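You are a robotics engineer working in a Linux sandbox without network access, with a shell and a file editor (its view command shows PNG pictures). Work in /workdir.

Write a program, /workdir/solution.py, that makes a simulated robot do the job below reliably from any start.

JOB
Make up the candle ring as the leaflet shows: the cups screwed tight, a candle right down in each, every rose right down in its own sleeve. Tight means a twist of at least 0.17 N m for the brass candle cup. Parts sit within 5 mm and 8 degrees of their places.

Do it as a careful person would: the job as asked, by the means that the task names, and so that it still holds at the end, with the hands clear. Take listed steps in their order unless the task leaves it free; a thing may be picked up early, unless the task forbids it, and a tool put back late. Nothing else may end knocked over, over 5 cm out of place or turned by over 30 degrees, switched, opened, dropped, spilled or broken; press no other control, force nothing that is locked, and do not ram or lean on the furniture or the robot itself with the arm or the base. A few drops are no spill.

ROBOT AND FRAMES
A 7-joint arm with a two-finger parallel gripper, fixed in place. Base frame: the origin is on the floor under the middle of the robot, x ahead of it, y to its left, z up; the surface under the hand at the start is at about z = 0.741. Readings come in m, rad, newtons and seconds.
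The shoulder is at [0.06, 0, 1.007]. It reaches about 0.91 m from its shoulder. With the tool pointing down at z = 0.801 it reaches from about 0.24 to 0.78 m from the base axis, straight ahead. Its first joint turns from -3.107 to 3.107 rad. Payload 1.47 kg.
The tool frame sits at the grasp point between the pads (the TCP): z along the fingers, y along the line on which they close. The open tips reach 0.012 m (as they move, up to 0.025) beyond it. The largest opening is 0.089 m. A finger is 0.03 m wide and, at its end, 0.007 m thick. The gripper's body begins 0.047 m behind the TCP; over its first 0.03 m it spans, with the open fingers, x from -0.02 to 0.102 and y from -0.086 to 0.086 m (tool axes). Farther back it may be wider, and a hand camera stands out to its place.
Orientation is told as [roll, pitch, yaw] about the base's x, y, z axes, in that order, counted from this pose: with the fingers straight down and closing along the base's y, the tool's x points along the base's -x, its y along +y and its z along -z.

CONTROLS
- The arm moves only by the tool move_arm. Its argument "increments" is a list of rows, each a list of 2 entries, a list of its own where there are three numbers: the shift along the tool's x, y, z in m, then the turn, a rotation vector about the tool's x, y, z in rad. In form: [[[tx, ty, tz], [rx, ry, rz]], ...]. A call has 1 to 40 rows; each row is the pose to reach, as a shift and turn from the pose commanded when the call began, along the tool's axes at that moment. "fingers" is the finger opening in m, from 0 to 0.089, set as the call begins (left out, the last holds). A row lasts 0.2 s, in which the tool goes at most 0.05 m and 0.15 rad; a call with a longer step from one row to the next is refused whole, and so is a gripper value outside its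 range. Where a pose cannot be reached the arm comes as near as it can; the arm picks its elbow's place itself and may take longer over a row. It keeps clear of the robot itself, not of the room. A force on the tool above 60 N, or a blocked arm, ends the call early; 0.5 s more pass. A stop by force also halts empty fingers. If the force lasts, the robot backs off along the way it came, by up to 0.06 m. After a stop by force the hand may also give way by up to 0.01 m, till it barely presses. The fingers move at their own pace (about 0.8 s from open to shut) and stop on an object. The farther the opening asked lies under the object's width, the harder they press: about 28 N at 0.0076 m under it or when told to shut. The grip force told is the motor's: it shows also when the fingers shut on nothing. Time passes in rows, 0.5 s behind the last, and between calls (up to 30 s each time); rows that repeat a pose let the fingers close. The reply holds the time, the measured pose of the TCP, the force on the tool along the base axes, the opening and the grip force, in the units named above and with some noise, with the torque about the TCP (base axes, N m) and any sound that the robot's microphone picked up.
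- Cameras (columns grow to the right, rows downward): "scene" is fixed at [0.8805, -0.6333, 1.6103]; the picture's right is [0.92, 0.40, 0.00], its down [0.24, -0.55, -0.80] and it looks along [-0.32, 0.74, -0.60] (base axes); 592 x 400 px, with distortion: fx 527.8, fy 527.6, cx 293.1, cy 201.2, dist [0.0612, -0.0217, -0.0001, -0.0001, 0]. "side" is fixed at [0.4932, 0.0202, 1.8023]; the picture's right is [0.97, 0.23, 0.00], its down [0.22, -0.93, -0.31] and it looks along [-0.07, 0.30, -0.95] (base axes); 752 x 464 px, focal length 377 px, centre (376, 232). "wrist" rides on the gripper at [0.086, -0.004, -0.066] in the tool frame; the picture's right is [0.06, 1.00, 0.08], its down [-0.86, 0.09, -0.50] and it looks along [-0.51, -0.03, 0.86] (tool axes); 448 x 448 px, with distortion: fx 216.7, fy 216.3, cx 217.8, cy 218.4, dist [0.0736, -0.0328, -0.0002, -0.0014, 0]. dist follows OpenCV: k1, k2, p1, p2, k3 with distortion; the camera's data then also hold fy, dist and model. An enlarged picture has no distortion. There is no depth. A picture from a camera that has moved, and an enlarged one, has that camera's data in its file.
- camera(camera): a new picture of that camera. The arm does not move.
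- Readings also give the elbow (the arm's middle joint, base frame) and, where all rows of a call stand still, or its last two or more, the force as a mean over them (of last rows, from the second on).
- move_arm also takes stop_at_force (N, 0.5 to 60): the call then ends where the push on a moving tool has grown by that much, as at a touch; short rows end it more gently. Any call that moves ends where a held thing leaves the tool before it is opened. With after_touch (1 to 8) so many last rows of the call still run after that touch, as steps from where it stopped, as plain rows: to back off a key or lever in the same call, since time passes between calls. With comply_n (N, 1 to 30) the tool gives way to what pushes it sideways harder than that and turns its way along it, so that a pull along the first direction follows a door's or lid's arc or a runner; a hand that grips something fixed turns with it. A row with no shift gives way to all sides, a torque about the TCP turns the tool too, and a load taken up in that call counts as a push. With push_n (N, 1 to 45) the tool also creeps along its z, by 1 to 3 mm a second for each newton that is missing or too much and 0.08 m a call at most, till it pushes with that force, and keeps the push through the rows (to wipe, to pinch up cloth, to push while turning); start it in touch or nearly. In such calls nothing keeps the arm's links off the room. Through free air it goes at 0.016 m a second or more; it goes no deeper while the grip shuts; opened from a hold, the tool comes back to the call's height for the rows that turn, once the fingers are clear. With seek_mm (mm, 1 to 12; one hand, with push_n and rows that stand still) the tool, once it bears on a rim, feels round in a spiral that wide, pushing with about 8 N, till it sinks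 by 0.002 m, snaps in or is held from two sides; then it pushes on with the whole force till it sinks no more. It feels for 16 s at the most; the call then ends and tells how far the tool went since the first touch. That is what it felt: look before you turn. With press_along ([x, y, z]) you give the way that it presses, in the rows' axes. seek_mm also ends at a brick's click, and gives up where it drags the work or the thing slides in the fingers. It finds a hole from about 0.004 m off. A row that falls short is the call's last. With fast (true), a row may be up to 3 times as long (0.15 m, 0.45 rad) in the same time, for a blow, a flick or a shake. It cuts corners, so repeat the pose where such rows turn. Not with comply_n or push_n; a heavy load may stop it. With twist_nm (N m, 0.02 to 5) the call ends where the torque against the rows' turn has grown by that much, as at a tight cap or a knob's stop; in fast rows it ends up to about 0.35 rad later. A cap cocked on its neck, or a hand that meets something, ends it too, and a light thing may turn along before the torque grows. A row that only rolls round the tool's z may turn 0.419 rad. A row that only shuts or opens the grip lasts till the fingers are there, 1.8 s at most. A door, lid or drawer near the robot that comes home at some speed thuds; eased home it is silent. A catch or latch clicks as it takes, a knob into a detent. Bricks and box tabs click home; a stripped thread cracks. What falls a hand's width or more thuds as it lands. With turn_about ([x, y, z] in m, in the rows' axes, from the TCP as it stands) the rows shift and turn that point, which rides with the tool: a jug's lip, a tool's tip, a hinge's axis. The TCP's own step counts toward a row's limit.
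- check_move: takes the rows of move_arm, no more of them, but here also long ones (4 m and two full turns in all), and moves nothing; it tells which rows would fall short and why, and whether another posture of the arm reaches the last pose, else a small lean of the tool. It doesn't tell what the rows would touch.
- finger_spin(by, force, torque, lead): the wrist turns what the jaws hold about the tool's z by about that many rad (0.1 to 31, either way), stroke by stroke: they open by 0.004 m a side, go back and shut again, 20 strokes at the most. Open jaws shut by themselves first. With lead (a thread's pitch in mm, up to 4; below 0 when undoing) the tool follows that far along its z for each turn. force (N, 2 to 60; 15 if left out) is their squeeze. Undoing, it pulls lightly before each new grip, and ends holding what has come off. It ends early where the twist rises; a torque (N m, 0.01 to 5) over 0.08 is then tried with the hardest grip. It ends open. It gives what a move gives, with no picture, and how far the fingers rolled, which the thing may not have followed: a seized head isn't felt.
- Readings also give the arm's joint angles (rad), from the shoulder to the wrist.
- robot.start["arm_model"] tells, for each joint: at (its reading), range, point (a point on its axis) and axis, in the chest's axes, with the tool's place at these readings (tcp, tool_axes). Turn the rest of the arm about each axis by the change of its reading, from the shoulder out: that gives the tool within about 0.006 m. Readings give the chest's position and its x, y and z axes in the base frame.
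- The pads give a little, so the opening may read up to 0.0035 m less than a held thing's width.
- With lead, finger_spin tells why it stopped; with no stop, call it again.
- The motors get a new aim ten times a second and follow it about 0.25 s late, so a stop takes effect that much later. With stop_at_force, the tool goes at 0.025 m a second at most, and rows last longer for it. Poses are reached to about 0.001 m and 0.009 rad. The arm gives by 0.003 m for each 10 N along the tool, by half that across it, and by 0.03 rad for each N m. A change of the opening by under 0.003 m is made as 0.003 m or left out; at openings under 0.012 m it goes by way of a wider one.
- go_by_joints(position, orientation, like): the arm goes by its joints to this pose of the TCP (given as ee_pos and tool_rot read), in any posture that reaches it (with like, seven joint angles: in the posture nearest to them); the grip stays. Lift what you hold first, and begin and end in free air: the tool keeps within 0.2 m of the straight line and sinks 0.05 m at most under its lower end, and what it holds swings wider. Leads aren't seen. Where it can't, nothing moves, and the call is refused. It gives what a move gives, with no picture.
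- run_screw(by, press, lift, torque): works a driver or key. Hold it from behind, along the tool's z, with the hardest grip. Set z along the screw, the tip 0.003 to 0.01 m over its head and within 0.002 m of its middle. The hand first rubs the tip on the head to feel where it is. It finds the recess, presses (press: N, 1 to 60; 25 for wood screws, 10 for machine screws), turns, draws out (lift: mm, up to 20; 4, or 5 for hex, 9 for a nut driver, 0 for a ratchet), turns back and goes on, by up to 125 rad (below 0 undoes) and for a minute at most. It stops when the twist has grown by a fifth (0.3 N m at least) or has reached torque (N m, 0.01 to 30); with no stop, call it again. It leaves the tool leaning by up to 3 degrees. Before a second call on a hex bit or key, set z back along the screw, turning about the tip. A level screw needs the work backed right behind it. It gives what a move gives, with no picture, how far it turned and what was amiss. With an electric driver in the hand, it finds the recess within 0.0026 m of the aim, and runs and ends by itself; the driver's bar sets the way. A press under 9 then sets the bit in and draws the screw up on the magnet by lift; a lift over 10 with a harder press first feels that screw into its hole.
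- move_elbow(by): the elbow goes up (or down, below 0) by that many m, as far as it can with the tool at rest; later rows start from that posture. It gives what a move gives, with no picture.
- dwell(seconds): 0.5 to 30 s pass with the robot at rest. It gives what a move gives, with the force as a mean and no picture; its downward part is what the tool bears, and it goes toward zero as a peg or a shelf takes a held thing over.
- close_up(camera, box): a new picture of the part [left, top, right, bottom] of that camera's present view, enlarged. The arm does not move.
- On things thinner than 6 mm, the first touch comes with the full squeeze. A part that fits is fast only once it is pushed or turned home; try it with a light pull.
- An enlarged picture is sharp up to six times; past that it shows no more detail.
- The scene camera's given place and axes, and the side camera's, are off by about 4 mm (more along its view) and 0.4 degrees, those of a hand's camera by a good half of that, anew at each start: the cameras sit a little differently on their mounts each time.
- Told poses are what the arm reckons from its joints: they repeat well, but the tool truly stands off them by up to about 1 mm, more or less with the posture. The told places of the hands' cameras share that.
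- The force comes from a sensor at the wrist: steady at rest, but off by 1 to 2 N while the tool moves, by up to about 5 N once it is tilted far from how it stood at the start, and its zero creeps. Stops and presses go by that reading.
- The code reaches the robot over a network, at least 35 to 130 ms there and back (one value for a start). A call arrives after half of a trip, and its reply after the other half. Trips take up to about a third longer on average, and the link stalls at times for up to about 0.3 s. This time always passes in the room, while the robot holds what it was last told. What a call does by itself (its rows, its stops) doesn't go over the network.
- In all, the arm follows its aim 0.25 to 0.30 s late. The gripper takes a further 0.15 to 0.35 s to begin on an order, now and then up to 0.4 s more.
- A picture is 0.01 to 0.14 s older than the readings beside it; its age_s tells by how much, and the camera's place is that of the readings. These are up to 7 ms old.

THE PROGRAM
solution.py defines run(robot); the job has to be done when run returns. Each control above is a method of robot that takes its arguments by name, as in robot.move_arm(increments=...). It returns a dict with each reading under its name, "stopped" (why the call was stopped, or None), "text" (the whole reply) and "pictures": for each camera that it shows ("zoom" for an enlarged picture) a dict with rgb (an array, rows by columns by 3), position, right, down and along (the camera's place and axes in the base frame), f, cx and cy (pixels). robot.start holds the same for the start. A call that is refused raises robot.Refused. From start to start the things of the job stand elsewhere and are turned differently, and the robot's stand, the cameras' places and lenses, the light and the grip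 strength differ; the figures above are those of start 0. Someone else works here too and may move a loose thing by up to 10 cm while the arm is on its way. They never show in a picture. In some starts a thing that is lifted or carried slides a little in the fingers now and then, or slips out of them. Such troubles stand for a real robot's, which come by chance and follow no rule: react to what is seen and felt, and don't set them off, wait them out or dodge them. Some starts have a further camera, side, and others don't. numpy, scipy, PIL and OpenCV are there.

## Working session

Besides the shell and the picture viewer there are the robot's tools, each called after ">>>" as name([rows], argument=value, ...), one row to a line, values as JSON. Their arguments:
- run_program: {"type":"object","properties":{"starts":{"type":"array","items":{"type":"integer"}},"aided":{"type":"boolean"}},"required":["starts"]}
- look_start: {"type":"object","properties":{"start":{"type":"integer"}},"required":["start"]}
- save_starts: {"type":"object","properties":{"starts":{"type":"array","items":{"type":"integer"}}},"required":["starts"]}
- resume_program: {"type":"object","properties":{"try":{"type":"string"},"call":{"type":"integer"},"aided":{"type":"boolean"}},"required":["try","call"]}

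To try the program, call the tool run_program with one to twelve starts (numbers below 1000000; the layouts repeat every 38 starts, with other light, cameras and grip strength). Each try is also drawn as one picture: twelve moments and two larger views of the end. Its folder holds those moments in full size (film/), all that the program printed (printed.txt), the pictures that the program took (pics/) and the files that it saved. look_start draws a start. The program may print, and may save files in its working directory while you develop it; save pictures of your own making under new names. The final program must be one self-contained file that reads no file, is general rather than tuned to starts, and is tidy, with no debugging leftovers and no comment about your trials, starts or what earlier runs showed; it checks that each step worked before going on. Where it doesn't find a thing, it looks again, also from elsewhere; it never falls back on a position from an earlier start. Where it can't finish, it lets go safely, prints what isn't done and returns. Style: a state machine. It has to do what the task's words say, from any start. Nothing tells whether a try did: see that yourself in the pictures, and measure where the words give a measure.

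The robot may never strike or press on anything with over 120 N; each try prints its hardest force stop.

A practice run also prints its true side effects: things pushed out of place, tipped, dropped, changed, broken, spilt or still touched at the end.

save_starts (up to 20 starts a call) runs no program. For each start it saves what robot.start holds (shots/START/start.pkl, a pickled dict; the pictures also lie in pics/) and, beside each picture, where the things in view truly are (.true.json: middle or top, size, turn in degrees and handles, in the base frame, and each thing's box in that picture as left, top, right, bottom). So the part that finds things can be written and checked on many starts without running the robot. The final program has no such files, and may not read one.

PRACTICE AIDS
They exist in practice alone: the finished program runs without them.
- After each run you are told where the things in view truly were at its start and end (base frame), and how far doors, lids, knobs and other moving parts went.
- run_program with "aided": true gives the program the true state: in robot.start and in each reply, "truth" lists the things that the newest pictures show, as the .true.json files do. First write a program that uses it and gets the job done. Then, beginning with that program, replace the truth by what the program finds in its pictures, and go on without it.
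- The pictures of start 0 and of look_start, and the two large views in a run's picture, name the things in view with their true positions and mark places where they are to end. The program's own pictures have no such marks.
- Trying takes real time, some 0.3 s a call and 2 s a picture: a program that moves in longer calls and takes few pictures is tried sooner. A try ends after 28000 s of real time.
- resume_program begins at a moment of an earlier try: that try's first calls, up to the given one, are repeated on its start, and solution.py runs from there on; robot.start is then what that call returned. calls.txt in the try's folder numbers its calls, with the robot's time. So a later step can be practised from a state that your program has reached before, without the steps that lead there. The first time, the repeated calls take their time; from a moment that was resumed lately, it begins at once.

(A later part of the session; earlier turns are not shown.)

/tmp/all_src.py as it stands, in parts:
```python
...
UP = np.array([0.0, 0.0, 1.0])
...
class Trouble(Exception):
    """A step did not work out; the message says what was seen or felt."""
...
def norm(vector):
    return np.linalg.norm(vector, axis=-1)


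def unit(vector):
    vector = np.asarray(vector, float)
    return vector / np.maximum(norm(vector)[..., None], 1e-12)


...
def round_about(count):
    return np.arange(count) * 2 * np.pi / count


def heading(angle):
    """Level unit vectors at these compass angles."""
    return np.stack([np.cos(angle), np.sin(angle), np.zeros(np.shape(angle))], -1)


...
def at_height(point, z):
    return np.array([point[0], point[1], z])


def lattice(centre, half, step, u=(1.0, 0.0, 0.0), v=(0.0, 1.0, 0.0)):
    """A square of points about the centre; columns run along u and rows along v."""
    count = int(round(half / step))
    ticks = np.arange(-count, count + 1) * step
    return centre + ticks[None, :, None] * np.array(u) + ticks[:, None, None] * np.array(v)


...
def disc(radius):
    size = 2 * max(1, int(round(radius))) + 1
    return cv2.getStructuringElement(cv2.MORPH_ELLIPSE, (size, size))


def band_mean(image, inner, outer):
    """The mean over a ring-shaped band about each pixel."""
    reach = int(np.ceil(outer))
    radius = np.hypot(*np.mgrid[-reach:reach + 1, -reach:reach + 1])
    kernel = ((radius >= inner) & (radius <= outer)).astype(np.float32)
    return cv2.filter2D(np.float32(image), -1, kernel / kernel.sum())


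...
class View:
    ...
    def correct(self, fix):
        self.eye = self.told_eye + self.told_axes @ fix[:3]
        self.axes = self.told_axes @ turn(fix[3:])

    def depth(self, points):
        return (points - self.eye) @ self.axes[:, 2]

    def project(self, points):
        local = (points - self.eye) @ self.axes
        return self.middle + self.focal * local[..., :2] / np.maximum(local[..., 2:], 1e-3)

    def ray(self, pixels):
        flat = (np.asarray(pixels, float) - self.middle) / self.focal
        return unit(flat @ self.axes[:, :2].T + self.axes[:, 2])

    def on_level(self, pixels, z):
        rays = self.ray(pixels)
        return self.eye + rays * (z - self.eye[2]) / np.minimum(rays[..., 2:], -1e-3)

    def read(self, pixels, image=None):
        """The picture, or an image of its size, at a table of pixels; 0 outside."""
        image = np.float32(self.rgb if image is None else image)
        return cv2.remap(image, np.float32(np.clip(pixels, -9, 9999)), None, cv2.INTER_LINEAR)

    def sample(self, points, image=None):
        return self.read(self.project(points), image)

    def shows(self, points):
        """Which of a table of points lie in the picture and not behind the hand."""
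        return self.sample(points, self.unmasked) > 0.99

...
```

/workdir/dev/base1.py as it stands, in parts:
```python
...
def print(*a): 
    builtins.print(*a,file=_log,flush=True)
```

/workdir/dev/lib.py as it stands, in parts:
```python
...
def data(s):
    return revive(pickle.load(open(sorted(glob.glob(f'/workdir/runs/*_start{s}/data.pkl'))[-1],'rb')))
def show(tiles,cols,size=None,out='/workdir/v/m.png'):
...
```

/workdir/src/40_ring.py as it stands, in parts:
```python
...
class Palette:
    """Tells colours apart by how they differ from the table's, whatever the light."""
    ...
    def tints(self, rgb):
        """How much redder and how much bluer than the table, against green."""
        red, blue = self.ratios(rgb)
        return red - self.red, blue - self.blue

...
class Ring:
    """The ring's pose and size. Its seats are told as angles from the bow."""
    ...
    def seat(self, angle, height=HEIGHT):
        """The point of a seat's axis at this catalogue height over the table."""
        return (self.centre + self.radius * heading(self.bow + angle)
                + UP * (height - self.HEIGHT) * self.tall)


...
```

View /workdir/v/m.png

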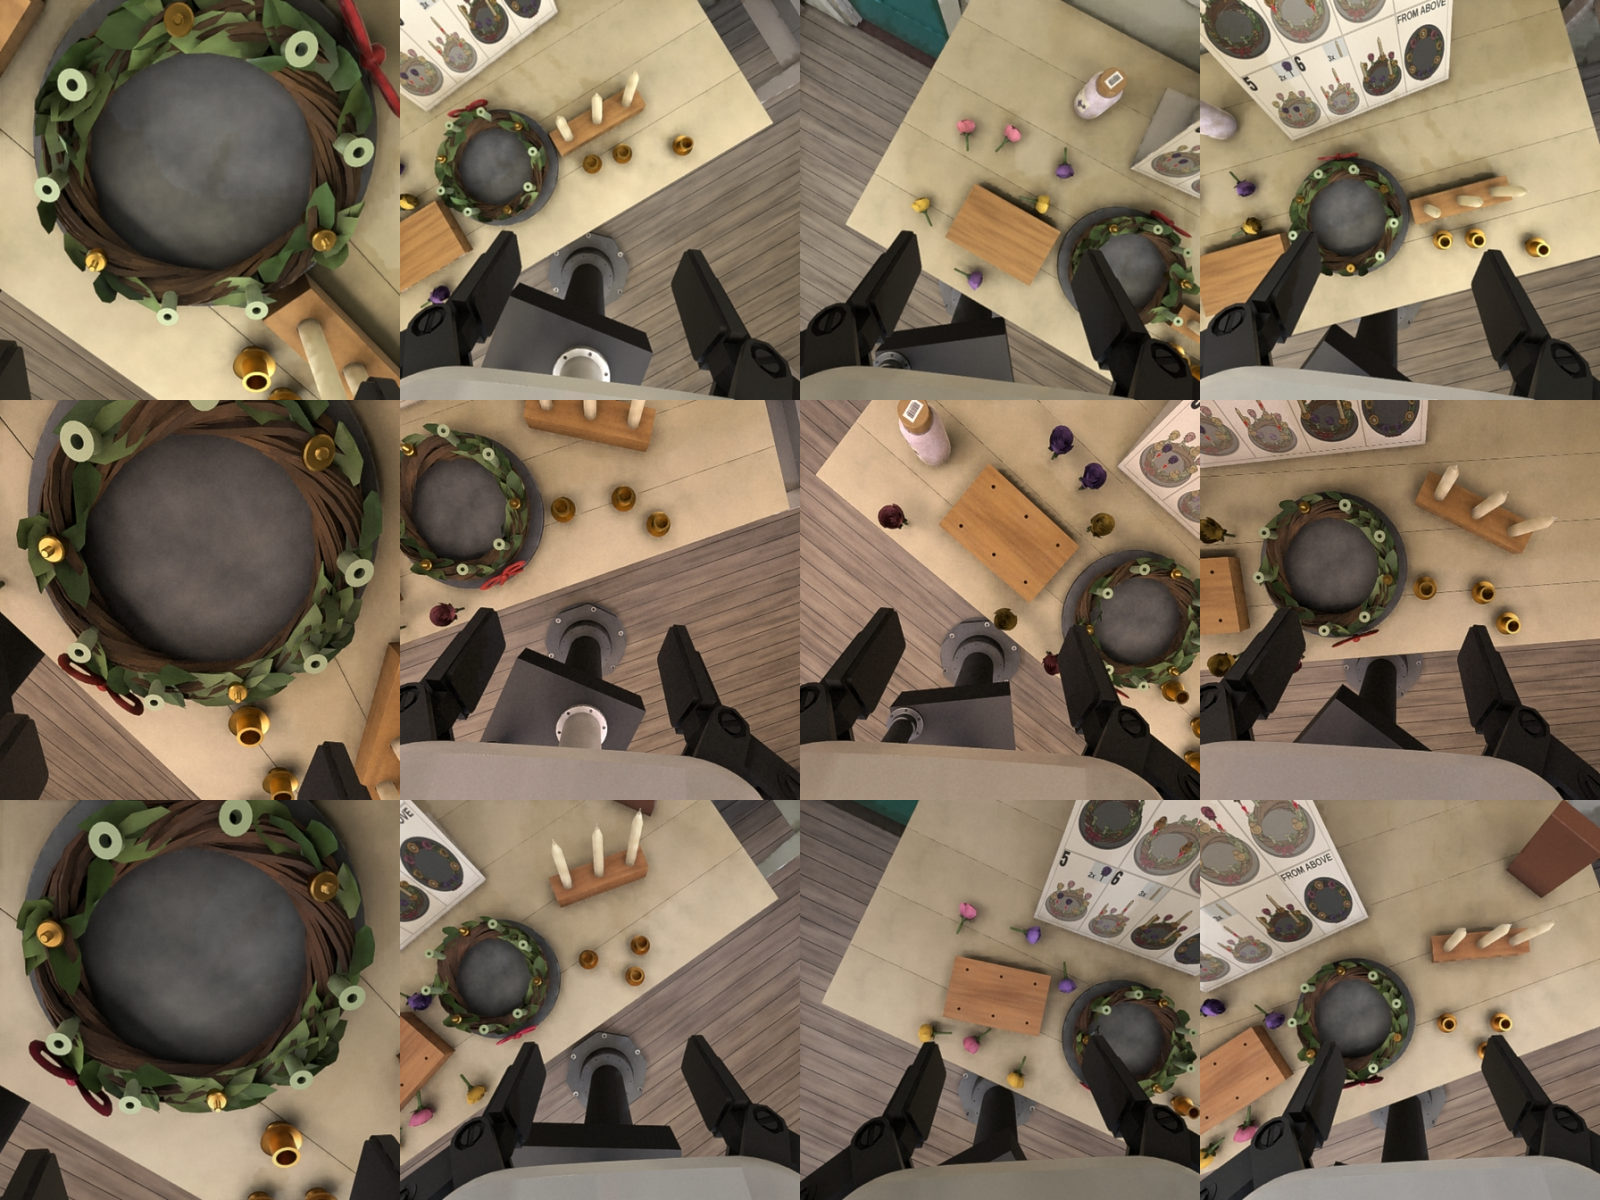

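```bash
cd /workdir && cat > src/30_outline.py <<'EOF'


# ---------------------------------------------------------------- round bodies in pictures

def box_distance(over):
    """The signed distance to a box, given by how much a point oversteps each pair of faces."""
    return norm(np.maximum(over, 0)) + np.minimum(over.max(-1), 0)


class Body:
    """A stack of cylinders on one axis: rows of start, end and radius, counted from the foot.

    Rims are the circles of it that show as edges: rows of station and radius.
    """

    def __init__(self, foot, axis, cylinders, rims=()):
        self.foot, self.axis = np.array(foot, float), unit(axis)
        self.cylinders, self.rims = np.reshape(cylinders, (-1, 3)), np.reshape(rims, (-1, 2))

    def at(self, station):
        return self.foot + np.multiply.outer(station, self.axis)

    def distance(self, points):
        along = (points - self.foot) @ self.axis
        out = norm(points - self.at(along))
        return np.min([box_distance(np.stack([np.maximum(start - along, along - end), out - radius], -1))
                       for start, end, radius in self.cylinders], 0)

    def outline(self, eye):
        """Points on the body's edges as seen from the eye, and the edges' directions."""
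        toward = eye - self.at((eye - self.foot) @ self.axis)
        front, side = unit(toward), unit(np.cross(self.axis, toward))
        points, tangents = [], []
        for start, end, radius in self.cylinders:
            stations = np.linspace(start, end, 12)[1:-1]
            near = min(radius / norm(toward), 1.0)
            for sign in (-1, 1):
                points.append(self.at(stations) + radius * (near * front + sign * np.sqrt(1 - near ** 2) * side))
                tangents.append(np.tile(sign * self.axis, (len(stations), 1)))
        spokes = heading(round_about(36))[:, :2] @ [front, side]
        for station, radius in self.rims:
            points.append(self.at(station) + radius * spokes)
            tangents.append(np.cross(self.axis, spokes))
        return np.vstack(points), np.vstack(tangents)

    def hides(self, points, eye):
        steps = np.geomspace(0.001, 0.07, 24)[:, None, None]
        return (self.distance(points + steps * unit(eye - points)) < -0.0002).any(0)


def edge_slopes(view, image, pixels, normals, width):
    """How sharply an image changes across edges through these pixels."""
    change = view.read(pixels + width * normals, image) - view.read(pixels - width * normals, image)
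    return norm(change.reshape(*pixels.shape[:2], -1))


class Sighting:
    """The edges that one view shows of a body; the image is the picture, or a colour of it."""

    def __init__(self, view, body, image=None, cover=None):
        self.view = view
        self.image = np.log(np.float32(view.rgb) + 20) if image is None else np.float32(image)
        points, tangents = body.outline(view.eye)
        self.scale = view.focal / max(view.depth(points).mean(), 0.02)
        self.seen = view.shows(points[None])[0] & ~(cover or body).hides(points, view.eye)
        self.pixels = view.project(points[self.seen])
        along = unit(view.project((points + 1e-4 * tangents)[self.seen]) - self.pixels)
        self.normals = along[:, ::-1] * [1, -1]

    def blurred(self, width):
        return cv2.GaussianBlur(self.image, (0, 0), 0.7 * width)

    def best_shift(self, span):
        """The shift in pixels, by up to this span at the body, that lays the outline on edges."""
        step = max(span / 20, 0.0004) * self.scale
        shifts = lattice(np.zeros(3), span * self.scale, step)[..., :2].reshape(-1, 1, 2)
        image, pixels = self.blurred(step), self.pixels + shifts
        slopes = (edge_slopes(self.view, image, pixels, self.normals, step)
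                  - edge_slopes(self.view, image, pixels, self.normals[:, ::-1] * [1, -1], step))
        return shifts[np.tanh(slopes / 0.2).mean(1).argmax(), 0]

    def trace(self, span):
        """How far out the nearest clear edge lies at each point, in pixels, and its weight."""
        offsets = np.linspace(-1, 1, 61) * max(span * self.scale, 1.5)
        width = max(1.0, 0.0002 * self.scale)
        pixels = self.pixels + offsets[:, None, None] * self.normals
        slopes = edge_slopes(self.view, self.blurred(width), pixels, self.normals, width)
        slopes = ndimage.gaussian_filter1d(slopes, 0.5 / (offsets[1] - offsets[0]), axis=0, mode="nearest")
        crests = np.pad((slopes[1:-1] > slopes[:-2]) & (slopes[1:-1] >= slopes[2:]), ((1, 1), (0, 0)))
        weights = np.tanh(slopes / 0.15) * crests
        best = (weights * np.exp(-(offsets[:, None] / offsets[-1]) ** 2)).argmax(0)
        return offsets[best], weights[best, np.arange(len(best))]


def fit_edges(views, model, doubts, spans, sight=Sighting):
    """Fits a model, which makes a body of some numbers, to the edges in the views.

    The numbers start at zero and may be off by about their doubts. Gives them, and the
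    share of the outline that lies on edges.
    """
    numbers, share = np.zeros(len(doubts)), 0.0
    for span in spans:
        sightings = [s for s in (sight(view, model(numbers)) for view in views) if s.seen.sum() > 5]
        if not sightings:
            return numbers, 0.0
        offsets, weights = map(np.concatenate, zip(*(s.trace(span) for s in sightings)))
        scales = np.concatenate([np.full(s.seen.sum(), s.scale) for s in sightings])

        def misses(guess):
            body = model(guess)
            moved = [np.sum((s.view.project(body.outline(s.view.eye)[0][s.seen]) - s.pixels) * s.normals, 1)
                     for s in sightings]
            return (np.concatenate(moved) - offsets) / scales

        def residuals(guess):
            scaled = misses(guess) / (span / 3)
            return np.concatenate([weights * np.sign(scaled) * np.sqrt(np.log1p(scaled ** 2)), guess / doubts])

        numbers = least_squares(residuals, numbers, x_scale=doubts, max_nfev=12).x
        share = np.mean((np.abs(misses(numbers)) < 0.0005) * (weights > 0.2))
    return numbers, share
EOF
cat >> src/40_ring.py <<'EOF'


def spot_sleeve(view, palette, point, wide, span):
    """The mouth of a sleeve, a pale green flange about a dark hole, near this point."""
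    step = max(0.00015, span / 40)
    hole, flange = 0.003 * wide / step, 0.0078 * wide / step
    grid = lattice(point, span + 0.011 * wide, step)
    rgb = view.sample(grid)
    light = np.log(rgb[..., 1] + 10)
    score = (band_mean(light, hole, 1.7 * hole) - band_mean(light, 0, hole)).clip(max=0.3)
    score += band_mean(rgb[..., 1], hole, flange) / 60
    spot = grid[np.unravel_index(np.argmax(score * (norm(grid - point) < span)), score.shape)]
    mouth = lambda shift: Body(spot + [*shift, 0], UP, [], np.outer([hole, flange], [0, step]))
    shift, share = fit_edges([view], mouth, np.full(2, 0.002), (0.0012, 0.0006))
    spot = spot + [*shift, 0]
    rings = spot + np.multiply.outer([0.0012, 0.0054], wide * heading(round_about(16)))
    inner, outer = view.sample(rings)
    pale = np.percentile(outer[:, 1], 10) > max(1.2 * inner[:, 1].mean(), 0.7 * outer[:, 1].max())
    greenish = palette.tints(outer.mean(0))[0] < -0.05
    return spot if share > 0.5 and pale and greenish and view.shows(rings).all() else None


def calibrate(views, palette, ring):
    """Fits the ring and the hand camera's mount to the sleeves in the views."""
    fix = np.zeros(6)
    for span in (0.012, 0.003):
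        sightings = []
        for view, angle in itertools.product(views, Ring.SLEEVES):
            spot = spot_sleeve(view, palette, ring.seat(angle), ring.wide, span)
            if spot is not None:
                sightings.append((view, angle, view.project(spot)))
        if len(sightings) < 20:
            raise Trouble("too few of the ring's sleeves were seen")

        def residuals(numbers):
            ring.centre, (ring.radius, ring.bow) = numbers[6:9].copy(), numbers[9:]
            for view in views:
                view.correct(numbers[:6])
            misses = np.ravel([(view.project(ring.seat(angle)) - pixel) / view.focal / 0.001
                               for view, angle, pixel in sightings])
            return np.concatenate([np.arcsinh(misses), numbers[:3] / 0.003, numbers[3:6] / 0.005])

        numbers = least_squares(residuals, np.concatenate([fix, ring.centre, [ring.radius, ring.bow]])).x
        fix, misses = numbers[:6], residuals(numbers)
    if np.median(np.abs(misses)) > 1.6:
        raise Trouble("the pictures of the ring do not agree")
    return fix, len(sightings), np.median(np.abs(misses))
EOF
cd dev && cat > t6.py <<'EOF'
from lib import *
for s in (0,1,4,6,9,11,16,17):
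    D=data(s); t=time.time()
    ring=Ring(*D['ring']); pal=Palette(D['table_rgb'])
    r=calibrate(D['cal'],pal,ring)
    print(s,r[0]*1000,r[1:],ring.centre,ring.radius,[x[2][2]-.025 for x in D['touch']],time.time()-t)
    if 'survey' in D and len(D['survey'])>5:
        r=calibrate(D['cal']+D['pair']+D['survey'],pal,ring)
        print('  ',r[0]*1000,r[1:],ring.centre,ring.radius)
EOF
python t6.py
```

```text
Traceback (most recent call last):
  File "/workdir/dev/t6.py", line 5, in <module>
    r=calibrate(D['cal'],pal,ring)
  File "/tmp/all_src.py", line 721, in calibrate
    spot = spot_sleeve(view, palette, ring.seat(angle), ring.wide, span)
  File "/tmp/all_src.py", line 706, in spot_sleeve
    shift, share = fit_edges([view], mouth, np.full(2, 0.002), (0.0012, 0.0006))
                   ~~~~~~~~~^^^^^^^^^^^^^^^^^^^^^^^^^^^^^^^^^^^^^^^^^^^^^^^^^^^^
  File "/tmp/all_src.py", line 559, in fit_edges
    sightings = [s for s in (sight(view, model(numbers)) for view in views) if s.seen.sum() > 5]
                            ^^^^^^^^^^^^^^^^^^^^^^^^^^^^^^^^^^^^^^^^^^^^^^^
  File "/tmp/all_src.py", line 559, in <genexpr>
    sightings = [s for s in (sight(view, model(numbers)) for view in views) if s.seen.sum() > 5]
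                             ~~~~~^^^^^^^^^^^^^^^^^^^^^^
  File "/tmp/all_src.py", line 521, in __init__
    self.seen = view.shows(points[None])[0] & ~(cover or body).hides(points, view.eye)
                                               ~~~~~~~~~~~~~~~~~~~~~^^^^^^^^^^^^^^^^^^
  File "/tmp/all_src.py", line 504, in hides
    return (self.distance(points + steps * unit(eye - points)) < -0.0002).any(0)
            ~~~~~~~~~~~~~^^^^^^^^^^^^^^^^^^^^^^^^^^^^^^^^^^^^^
  File "/tmp/all_src.py", line 482, in distance
    return np.min([box_distance(np.stack([np.maximum(start - along, along - end), out - radius], -1))
           ~~~~~~^^^^^^^^^^^^^^^^^^^^^^^^^^^^^^^^^^^^^^^^^^^^^^^^^^^^^^^^^^^^^^^^^^^^^^^^^^^^^^^^^^^^
ValueError: zero-size array to reduction operation minimum which has no identity
```

```bash
cd /workdir && python - <<'EOF'
p='src/30_outline.py'; s=open(p).read()
a=s.index("        return np.min([box_distance"); b=s.index("    def outline")
s=s[:a]+'''        gaps = np.full(along.shape, np.inf)
        for start, end, radius in self.cylinders:
            gaps = np.minimum(gaps, box_distance(np.maximum(start - along, along - end), out - radius))
        return gaps

'''+s[b:]
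s=s.replace('''def box_distance(over):''','''def box_distance(*oversteps):''').replace("    return norm(np.maximum(over, 0)) + np.minimum(over.max(-1), 0)","    return np.sqrt(np.sum(np.maximum(oversteps, 0) ** 2, 0)) + np.minimum(np.max(oversteps, 0), 0)")
open(p,'w').write(s)
EOF
cd dev; python t6.py
```

```text
0 [ 2.0632 -1.1588 -0.6223  1.5494  0.3872  2.8909] (23, 0.3770647081766152) [0.4253 0.3294 0.817 ] 0.09667494451194328 [0.8123, 0.7515] 2.1787898540496826
   [ 2.1961 -2.4316  1.6585  2.3069  0.5244  3.3089] (26, 0.457969173121411) [0.4253 0.3294 0.8139] 0.09682985199420369Traceback (most recent call last):
  File "/workdir/dev/t6.py", line 5, in <module>
    r=calibrate(D['cal'],pal,ring)
  File "/tmp/all_src.py", line 727, in calibrate
    raise Trouble("too few of the ring's sleeves were seen")
lib.Trouble: too few of the ring's sleeves were seen
```

```bash
cd /workdir/dev && cat > t7.py <<'EOF'
from lib import *
T=[]
for s in (0,1,6,17):
    D=data(s); ring=Ring(*D['ring']); pal=Palette(D['table_rgb']); print(D['ring'])
    for v in D['cal'][1:6:4]:
        for a in Ring.SLEEVES:
            p=ring.seat(a); im=v.sample(lattice(p,0.016,0.00025))
            q=spot_sleeve(v,pal,p,ring.wide,0.012)
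            if q is not None:
                for r in (.003,.0078): cv2.circle(im,np.int32(((q-p)[:2]/0.00025+64)*16),int(r*ring.wide/0.00025*16),(255,0,0),1,shift=4)
            T.append(im)
show(T,12)
EOF
python t7.py
```

```text
[array([0.425 , 0.3308, 0.8235]), 0.09439921784826624, 0.7554459099037716]
[array([0.4746, 0.2715, 0.8749]), 0.11744447781421667, 3.8514170082113126]
[array([0.4248, 0.3984, 0.8716]), 0.1081894330930766, 4.164538150868221]
[array([0.4096, 0.3438, 0.6843]), 0.09833641684491908, 5.004695150179174]
```

View /workdir/v/m.png

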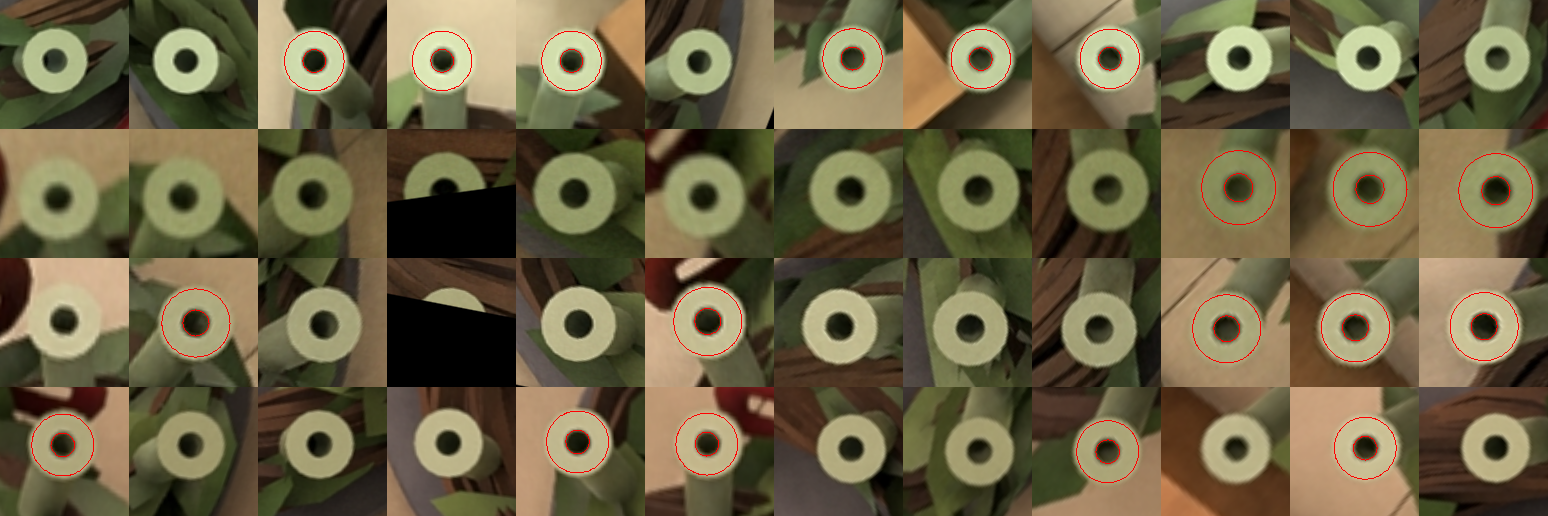

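```bash
cd /workdir && python - <<'EOF'
p='src/30_outline.py'; s=open(p).read()
s=s.replace("self.image = np.log(np.float32(view.rgb) + 20) if image is None else np.float32(image)","self.image = np.float32(view.rgb / 120 if image is None else image)")
open(p,'w').write(s)
p='src/40_ring.py'; s=open(p).read()
s=s.replace("0.003 * wide / step, 0.0078 * wide / step","0.003 * wide / step, 0.0082 * wide / step")
open(p,'w').write(s)
EOF
cd dev; python t6.py; cat > t7.py <<'EOF'
from lib import *
T=[]
for s in (0,1,6,17):
    D=data(s); ring=Ring(*D['ring']); pal=Palette(D['table_rgb']); calibrate(D['cal'],pal,ring)
    R=[]
    for v in D['cal']:
        for a in Ring.SLEEVES:
            p=ring.seat(a)
            n,sh=fit_edges([v],lambda x:Body(p+[x[0],x[1],0],UP,[],[[0,(.003+x[2])*ring.wide],[0,(.0082+x[3])*ring.wide]]),np.full(4,.002),(.0012,.0006))
            R.append(np.r_[n*1000,sh])
    R=np.reshape(R,(-1,6,5))
    print(s,np.median(R,0).T)
EOF
python t7.py
```

```text
0 [ 2.3708 -1.4194 -0.0095  1.9133 -0.4487  2.6087] (48, 0.357852044301769) [0.4253 0.3295 0.816 ] 0.09679564318736338 [0.8123, 0.7515] 2.415323257446289
   [ 2.0212 -2.2495  1.818   3.3478  1.4785  3.7286] (116, 0.5457908617381431) [0.4253 0.3295 0.8134] 0.09690930674876276
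1 [ 2.1994 -1.2024 -1.3359 -2.5104  0.0734  2.0408] (45, 0.2827671911600389) [0.4749 0.2712 0.8709] 0.11928712501841128 [0.8721, 0.8112] 2.3357720375061035
   [ 1.2428 -0.0952 -3.4572 -3.1909  2.7349  2.7475] (80, 0.45003406532068213) [0.4749 0.2712 0.8734] 0.11924770212979433
4 [-1.0305 -2.971  -1.8642 -1.5124 -1.5417 -0.7613] (48, 0.34346970062152904) [ 0.4388 -0.036   0.8224] 0.10525908287930491 [0.8238, 0.7515999999999999] 2.2665774822235107
6 [ 0.3372  0.7005  0.1745 -1.8541  0.3583 -2.2268] (44, 0.3966673425358546) [0.4251 0.3988 0.8749] 0.10748509720853533 [0.8699, 0.8077] 2.4448182582855225
   [ 0.9304 -0.3999  2.3638  0.999  -1.3976 -0.8933] (108, 0.5098830318325343) [0.4251 0.3988 0.8712] 0.10775478586373533
9 [-1.0324 -0.3958 -0.462   0.4238  2.6096 -3.2559] (46, 0.30745845744066735) [0.5257 0.0399 0.8139] 0.10457916380517296 [0.8110999999999999, 0.7522] 2.5202560424804688
11 [ 1.268   0.6606  0.7533 -1.5703  1.6401  0.3463] (47, 0.30427574312879047) [0.4843 0.2707 0.7469] 0.10207006495586744 [0.7437, 0.6783] 2.372912645339966
   [ 0.8193 -0.0326  1.6609 -1.5267  3.2972  0.4039] (122, 0.4546714803551964) [0.4842 0.2707 0.7454] 0.10220177672174738
16 [ 1.936  -1.3694 -0.289   1.0425 -0.5256  0.4337] (47, 0.2431796399137176) [0.4571 0.0956 0.891 ] 0.11227875075906152 [0.8874, 0.8213] 2.3660309314727783
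17 [ 0.7843 -1.6785 -1.1492 -0.3596  3.7209 -0.5703] (48, 0.2192691713826121) [0.4106 0.3425 0.6804] 0.1001711066438597 [0.6786, 0.6218] 2.1835598945617676
   [ 0.5348 -1.9664 -0.9588 -0.2897  4.8259 -0.9144] (114, 0.3891744615122328) [0.4105 0.3425 0.6796] 0.10032725015850788
0 [[-0.01    0.0724  0.1063 -0.0163  0.002  -0.0781]
 [-0.064  -0.0281 -0.1098  0.0006 -0.0377  0.041 ]
 [ 0.1197  0.0674  0.0714  0.0879  0.0986  0.131 ]
 [ 0.3122  0.3566  0.3314  0.3011  0.3084  0.3032]
 [ 1.      1.      0.9931  1.      1.      0.9861]]
1 [[-0.0477 -0.0547 -0.1085 -0.0002 -0.0038 -0.0548]
 [-0.0121  0.0745  0.0325 -0.0528  0.0091 -0.0045]
 [-0.0364  0.0439  0.0799  0.0161 -0.0296 -0.0406]
 [ 0.3836  0.3451  0.3593  0.3283  0.3591  0.38  ]
 [ 1.      1.      1.      1.      0.9931  1.    ]]
6 [[-0.0817 -0.0453 -0.0548  0.0567  0.1397 -0.0219]
 [-0.0636 -0.0097  0.0609 -0.1249 -0.1827 -0.076 ]
 [ 0.1428  0.1644  0.1796  0.1332  0.1108  0.1026]
 [ 0.3326  0.2951  0.2922  0.2404  0.2686  0.2935]
 [ 0.9861  1.      0.9861  1.      1.      0.9931]]
17 [[ 0.0081 -0.0625 -0.0456  0.0865  0.0488  0.0046]
 [-0.0319  0.03   -0.0109  0.0072  0.0095 -0.0058]
 [ 0.0619  0.1118  0.105   0.0049  0.0071  0.0578]
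 [ 0.3428  0.3282  0.3323  0.3197  0.2945  0.3312]
 [ 1.      1.      0.9931  1.      1.      1.    ]]
```

```bash
cd /workdir && sed -i 's|0.003 \* wide / step, 0.0082 \* wide / step|0.0031 * wide / step, 0.0085 * wide / step|' src/40_ring.py && cd dev && cat >> lib.py <<'EOF'
def truth(s):
    th={}
    for f in glob.glob(f'/workdir/shots/{s}/pics/*.true.json'):
        for t in json.load(open(f))['things']: th[(t['name'],tuple(t['centre']))]=t
    return list(th.values())
def draw(v,body,im=None,col=(255,0,0),cover=None):
    im=v.rgb.copy() if im is None else im
    for p in Sighting(v,body,cover=cover).pixels: cv2.circle(im,np.int32(p*16),16,col,-1,shift=4)
    return im
EOF
cat > t7.py <<'EOF'
from lib import *
T=[]
for s in (0,1,6,11):
    D=data(s); ring=Ring(*D['ring']); pal=Palette(D['table_rgb']); fix=calibrate(D['cal']+D['pair']+D['survey'],pal,ring)[0]
    seen=set()
    for t in D['truth']:
        if t['name'] not in seen and t['name'].split()[-1] in('cup','ring','candle','block') or t['name'].startswith('pink r') and t['name'] not in seen: print(t['name'],t['centre'],t['size']); seen.add(t['name'])
    print('ring',ring.centre,ring.wide); w=ring.wide
    for t,vs in D['parts'][:3]:
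        for v in vs: v.correct(fix)
        h=t['size'][2]; f=np.array(t['centre'])-UP*h/2; k=h/0.037
        def model(x):
            rb,rp,rh=(np.array([.013,.021,.01])+x[3:6])*w; zp=(0.011+x[6])*k
            return Body(f+x[:3],UP,[[zp-.002,zp,rp],[zp,h,rb]],[[zp,rp],[h,rb],[h,rh]])
        n,sh=fit_edges(vs,model,np.full(7,.003),(.003,.002,.001,.0006))
        print(s,n*1000,sh); T.append(draw(vs[0],model(n))[100:348,100:348])
show(T,6)
EOF
python t7.py
```

```text
vine candle ring [0.426, 0.332, 0.777] [0.259, 0.262, 0.072]
cream taper candle [0.538, 0.207, 0.809] [0.019, 0.019, 0.117]
pink rose pick [0.229, 0.635, 0.76] [0.037, 0.037, 0.065]
brass candle cup [0.504, 0.141, 0.76] [0.041, 0.041, 0.037]
candle block [0.591, 0.163, 0.756] [0.203, 0.052, 0.029]
ring [0.4253 0.3295 0.8138] 0.9789008558250707
0 [-1.1869 -0.4473  0.1701  0.6011  0.5809  0.1962  5.3522] 0.7769784172661871
0 [-0.317  -0.8049  0.4967  0.6211  0.6069  0.1753  5.5405] 0.8585131894484412
0 [-0.8172 -0.5117  0.1694  0.6413  0.5784  0.1801  5.532 ] 0.8633093525179856
vine candle ring [0.474, 0.271, 0.837] [0.318, 0.322, 0.073]
cream taper candle [0.684, 0.181, 0.87] [0.023, 0.023, 0.118]
pink rose pick [0.046, 0.453, 0.834] [0.045, 0.045, 0.066]
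brass candle cup [0.444, 0.031, 0.819] [0.05, 0.05, 0.037]
ring [0.4749 0.2712 0.8735] 1.204146815177255
1 [-1.1814  0.5131  0.6736  0.62    0.6263  0.2021  5.4733] 0.8912529550827423
1 [-0.9309 -0.4662  0.9127  0.6183  0.6292  0.1895  5.5248] 0.8912529550827423
1 [-0.536  -0.3744  0.9163  0.6506  0.5769  0.1579  5.3488] 0.9030732860520094
vine candle ring [0.425, 0.398, 0.833] [0.287, 0.29, 0.075]
cream taper candle [0.658, 0.33, 0.866] [0.021, 0.021, 0.121]
pink rose pick [0.248, 0.343, 0.829] [0.041, 0.041, 0.067]
brass candle cup [0.509, 0.236, 0.815] [0.045, 0.045, 0.038]
rose pick block [0.188, 0.588, 0.81] [0.226, 0.144, 0.028]
candle block [0.678, 0.256, 0.811] [0.226, 0.057, 0.03]
ring [0.425  0.3987 0.8715] 1.088032067966631
6 [-0.5459  0.0361  1.0676  0.6351  0.673   0.2312  5.3575] 0.9088729016786571
6 [-0.4221 -0.1713  1.1348  0.6262  0.6406  0.2262  5.3725] 0.7122302158273381
6 [-0.4446 -0.2062  1.0512  0.6514  0.6324  0.2077  5.4367] 0.8776978417266187
vine candle ring [0.482, 0.27, 0.705] [0.272, 0.275, 0.078]
cream taper candle [0.695, 0.121, 0.74] [0.02, 0.02, 0.127]
pink rose pick [0.287, 0.677, 0.685] [0.039, 0.039, 0.071]
brass candle cup [0.535, 0.07, 0.686] [0.043, 0.043, 0.04]
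candle block [0.723, 0.054, 0.682] [0.214, 0.054, 0.032]
word block [0.918, -0.016, 0.733] [0.109, 0.033, 0.135]
ring [0.4842 0.2708 0.7456] 1.0318930980046086
11 [ 0.3954 -0.6866  1.9025  0.607   0.322   0.1796  3.1552] 0.8081534772182254
11 [ 0.7648 -0.2966  1.5646  0.6254  0.6171  0.1945  5.4655] 0.8968824940047961
11 [ 0.4962 -0.0268  1.675   0.6336  0.5987  0.1873  5.4486] 0.8657074340527577
```

View /workdir/v/m.png

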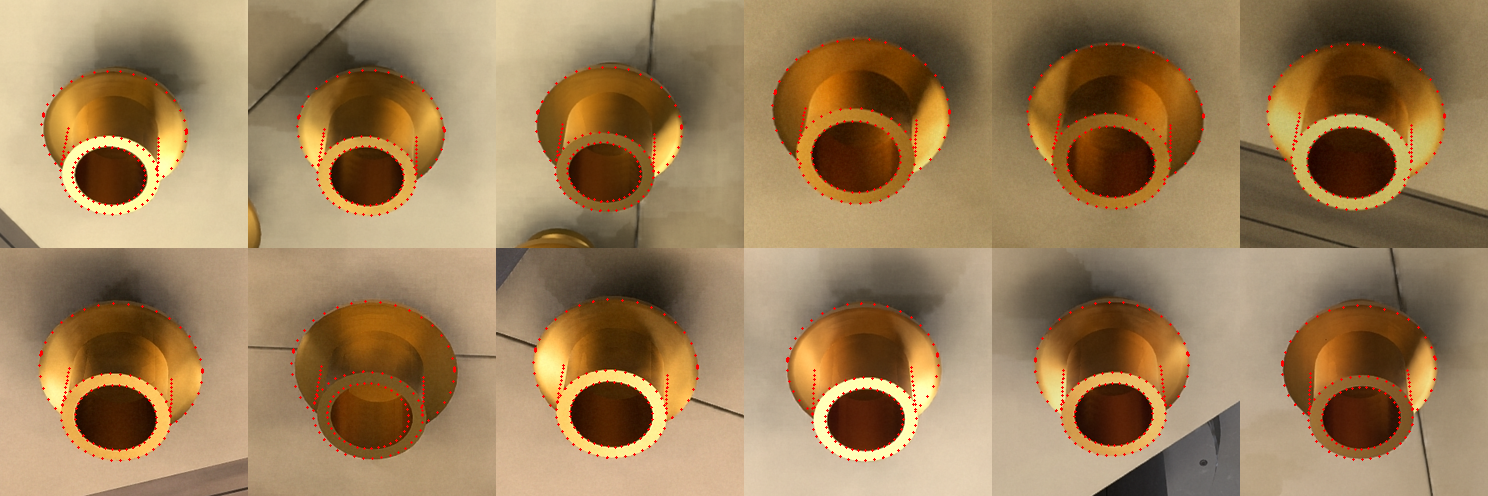

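```bash
cd /workdir/dev && cat > t7.py <<'EOF'
from lib import *
T=[]
for s in (0,1,4,6,9,11,16,17):
    D=data(s); ring=Ring(*D['ring']); pal=Palette(D['table_rgb']); vs=D['cal']+D['pair']; fix=calibrate(vs,pal,ring)[0]
    kz=[t['size'][2] for t in truth(s) if t['name'].endswith('taper candle')][0]/0.117
    w=ring.wide
    def model(x): return Body(ring.centre+[x[0],x[1],-0.058*kz+x[2]],UP,[],[[0,(0.1323+x[3])*w]])
    n,sh=fit_edges(vs,model,np.full(4,.005),(.005,.003,.002,.001))
    print(s,kz,n*1000,sh,(0.058*kz-n[2])/kz)
    if s in(0,17): T+=[draw(v,model(n)) for v in vs[4:10:2]]
show(T,3)
EOF
python t7.py
```

```text
0 1.0 [-0.0144 -0.1512 -4.0419 -0.4727] 0.46381578947368424 0.062041908866763626
1 1.0085470085470085 [-0.0569  0.0469 -4.3478 -0.4635] 0.5714285714285714 0.062310972866094626
4 1.1965811965811965 [ 0.2923 -0.0885 -5.0489 -0.4608] 0.4506578947368421 0.06221939644589048
6 1.034188034188034 [ 0.0118 -0.044  -4.8629 -0.3738] 0.5420875420875421 0.06270210406133639
9 0.9743589743589743 [ 0.1214  0.0428 -4.1436 -0.4022] 0.5830618892508144 0.062252659486383304
11 1.0854700854700854 [ 0.1186  0.063  -4.6782 -0.412 ] 0.5161290322580645 0.06230987008911831
16 1.094017094017094 [-0.14   -0.0308 -5.1017 -0.3288] 0.5146579804560261 0.06266323517913265
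17 0.9401709401709402 [ 0.0194  0.0008 -4.2587 -0.3013] 0.5673076923076923 0.06252965532408211
```

View /workdir/v/m.png

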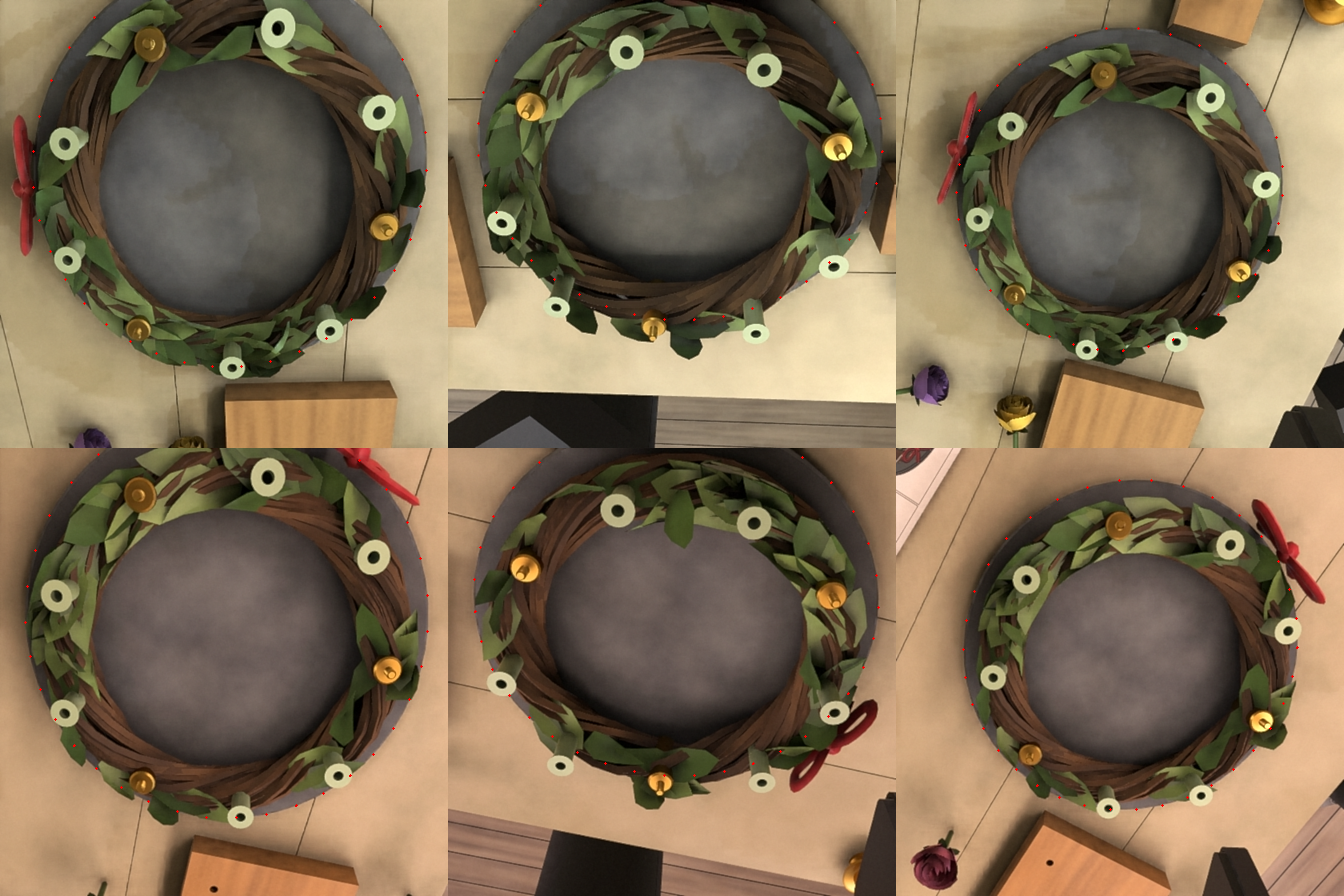

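```bash
cd /workdir && cat > src/60_room.py <<'EOF'


# ---------------------------------------------------------------- the room

def fine_detail(view):
    """A view's local contrast at half size, with a fourth channel that is 1 where it is valid."""
    logs = np.log(cv2.pyrDown(np.float32(view.rgb)) + 15)
    valid = cv2.erode(view.unmasked[::2, ::2] * (logs.max(2) > 2.8), disc(2))
    return np.dstack([np.tanh(6 * (logs - cv2.GaussianBlur(logs, (0, 0), 2.0))), np.float32(valid)])


def edge_points(view, others):
    """Where the edges of a view lie in space, found by sweeping a level plane through the others."""
    own, details = fine_detail(view), [fine_detail(other) for other in others]
    size = len(own)
    corners = view.middle + np.array([[-50, -50], [50, -50], [50, 50], [-50, 50]])
    nearness = np.arange(0.7, 10.0, 0.06)
    costs = np.empty((len(nearness), size, size), np.float32)
    for index, near in enumerate(nearness):
        plane = view.on_level(corners, view.eye[2] - 1 / near)
        total, count = 0.15, 0.5
        for other, detail in zip(others, details):
            warp = cv2.getPerspectiveTransform(np.float32(other.project(plane) / 2), np.float32(corners / 2))
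            warped = cv2.warpPerspective(detail, warp, (size, size))
            unlike = cv2.blur(cv2.transform(cv2.absdiff(warped, own), np.array([[1, 1, 1, 0]]) / 3), (5, 5))
            total, count = total + np.minimum(unlike, 0.45) * warped[..., 3], count + warped[..., 3]
        costs[index] = total / count
    grey = cv2.pyrDown(view.rgb)
    rows, columns = np.nonzero((cv2.Canny(grey, 25, 50) > 0) * own[..., 3])
    costs = costs[:, rows, columns]
    best = costs.argmin(0)
    rival = np.where(np.abs(np.arange(len(nearness))[:, None] - best) > 4, costs, 1.0).min(0)
    sure = costs.min(0) < 0.8 * rival
    rays = view.ray(2 * np.column_stack([columns, rows])[sure])
    return view.eye - rays / rays[:, 2:] / nearness[best[sure], None]


def point_cloud(views):
    """The edge points on which several views agree."""
    clouds = [edge_points(view, sorted(views, key=lambda other: norm(other.eye - view.eye))[1:5])
              for view in views]
    points = np.vstack(clouds)
    votes = sum(np.isfinite(cKDTree(cloud).query(points, distance_upper_bound=0.008)[0]) for cloud in clouds)
    return points, votes
EOF
cd dev && cat > t7.py <<'EOF'
from lib import *
T=[]
for s in (0,6,11):
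    D=data(s); ring=Ring(*D['ring']); pal=Palette(D['table_rgb']); vs=D['cal']+D['pair']+D['survey']; fix=calibrate(vs,pal,ring)[0]
    t=time.time(); P,votes=point_cloud(D['survey']); print(len(P),time.time()-t)
    for n in (2,3):
        im=np.zeros((500,500,3),'uint8'); Q=P[(votes>=n)&(P[:,2]>ring.table-.02)]; Q=Q[np.argsort(Q[:,2])]
        col=cv2.applyColorMap(np.uint8(np.clip((Q[:,2]-ring.table+.02)/.25*255,0,255))[None],cv2.COLORMAP_JET)[0,:,::-1]
        ij=np.int32(np.clip(250-(Q-ring.centre)[:,:2]/.0025,0,499)); im[ij[:,0],ij[:,1]]=col; T.append(im)
    g=lattice(at_height(ring.centre,ring.table),.625,.0025,(0,-1,0),(-1,0,0))
    T.append(np.nan_to_num(np.nanmedian([np.where(v.shows(g)[...,None],v.sample(g),np.nan) for v in D['survey'][::2]],0)))
show(T,3)
EOF
python t7.py 2>&1 | grep -v -i warn
```

```text
  T.append(np.nan_to_num(np.nanmedian([np.where(v.shows(g)[...,None],v.sample(g),np.nan) for v in D['survey'][::2]],0)))
55633 7.239757299423218
48521 6.9915196895599365
55266 7.096815586090088
```

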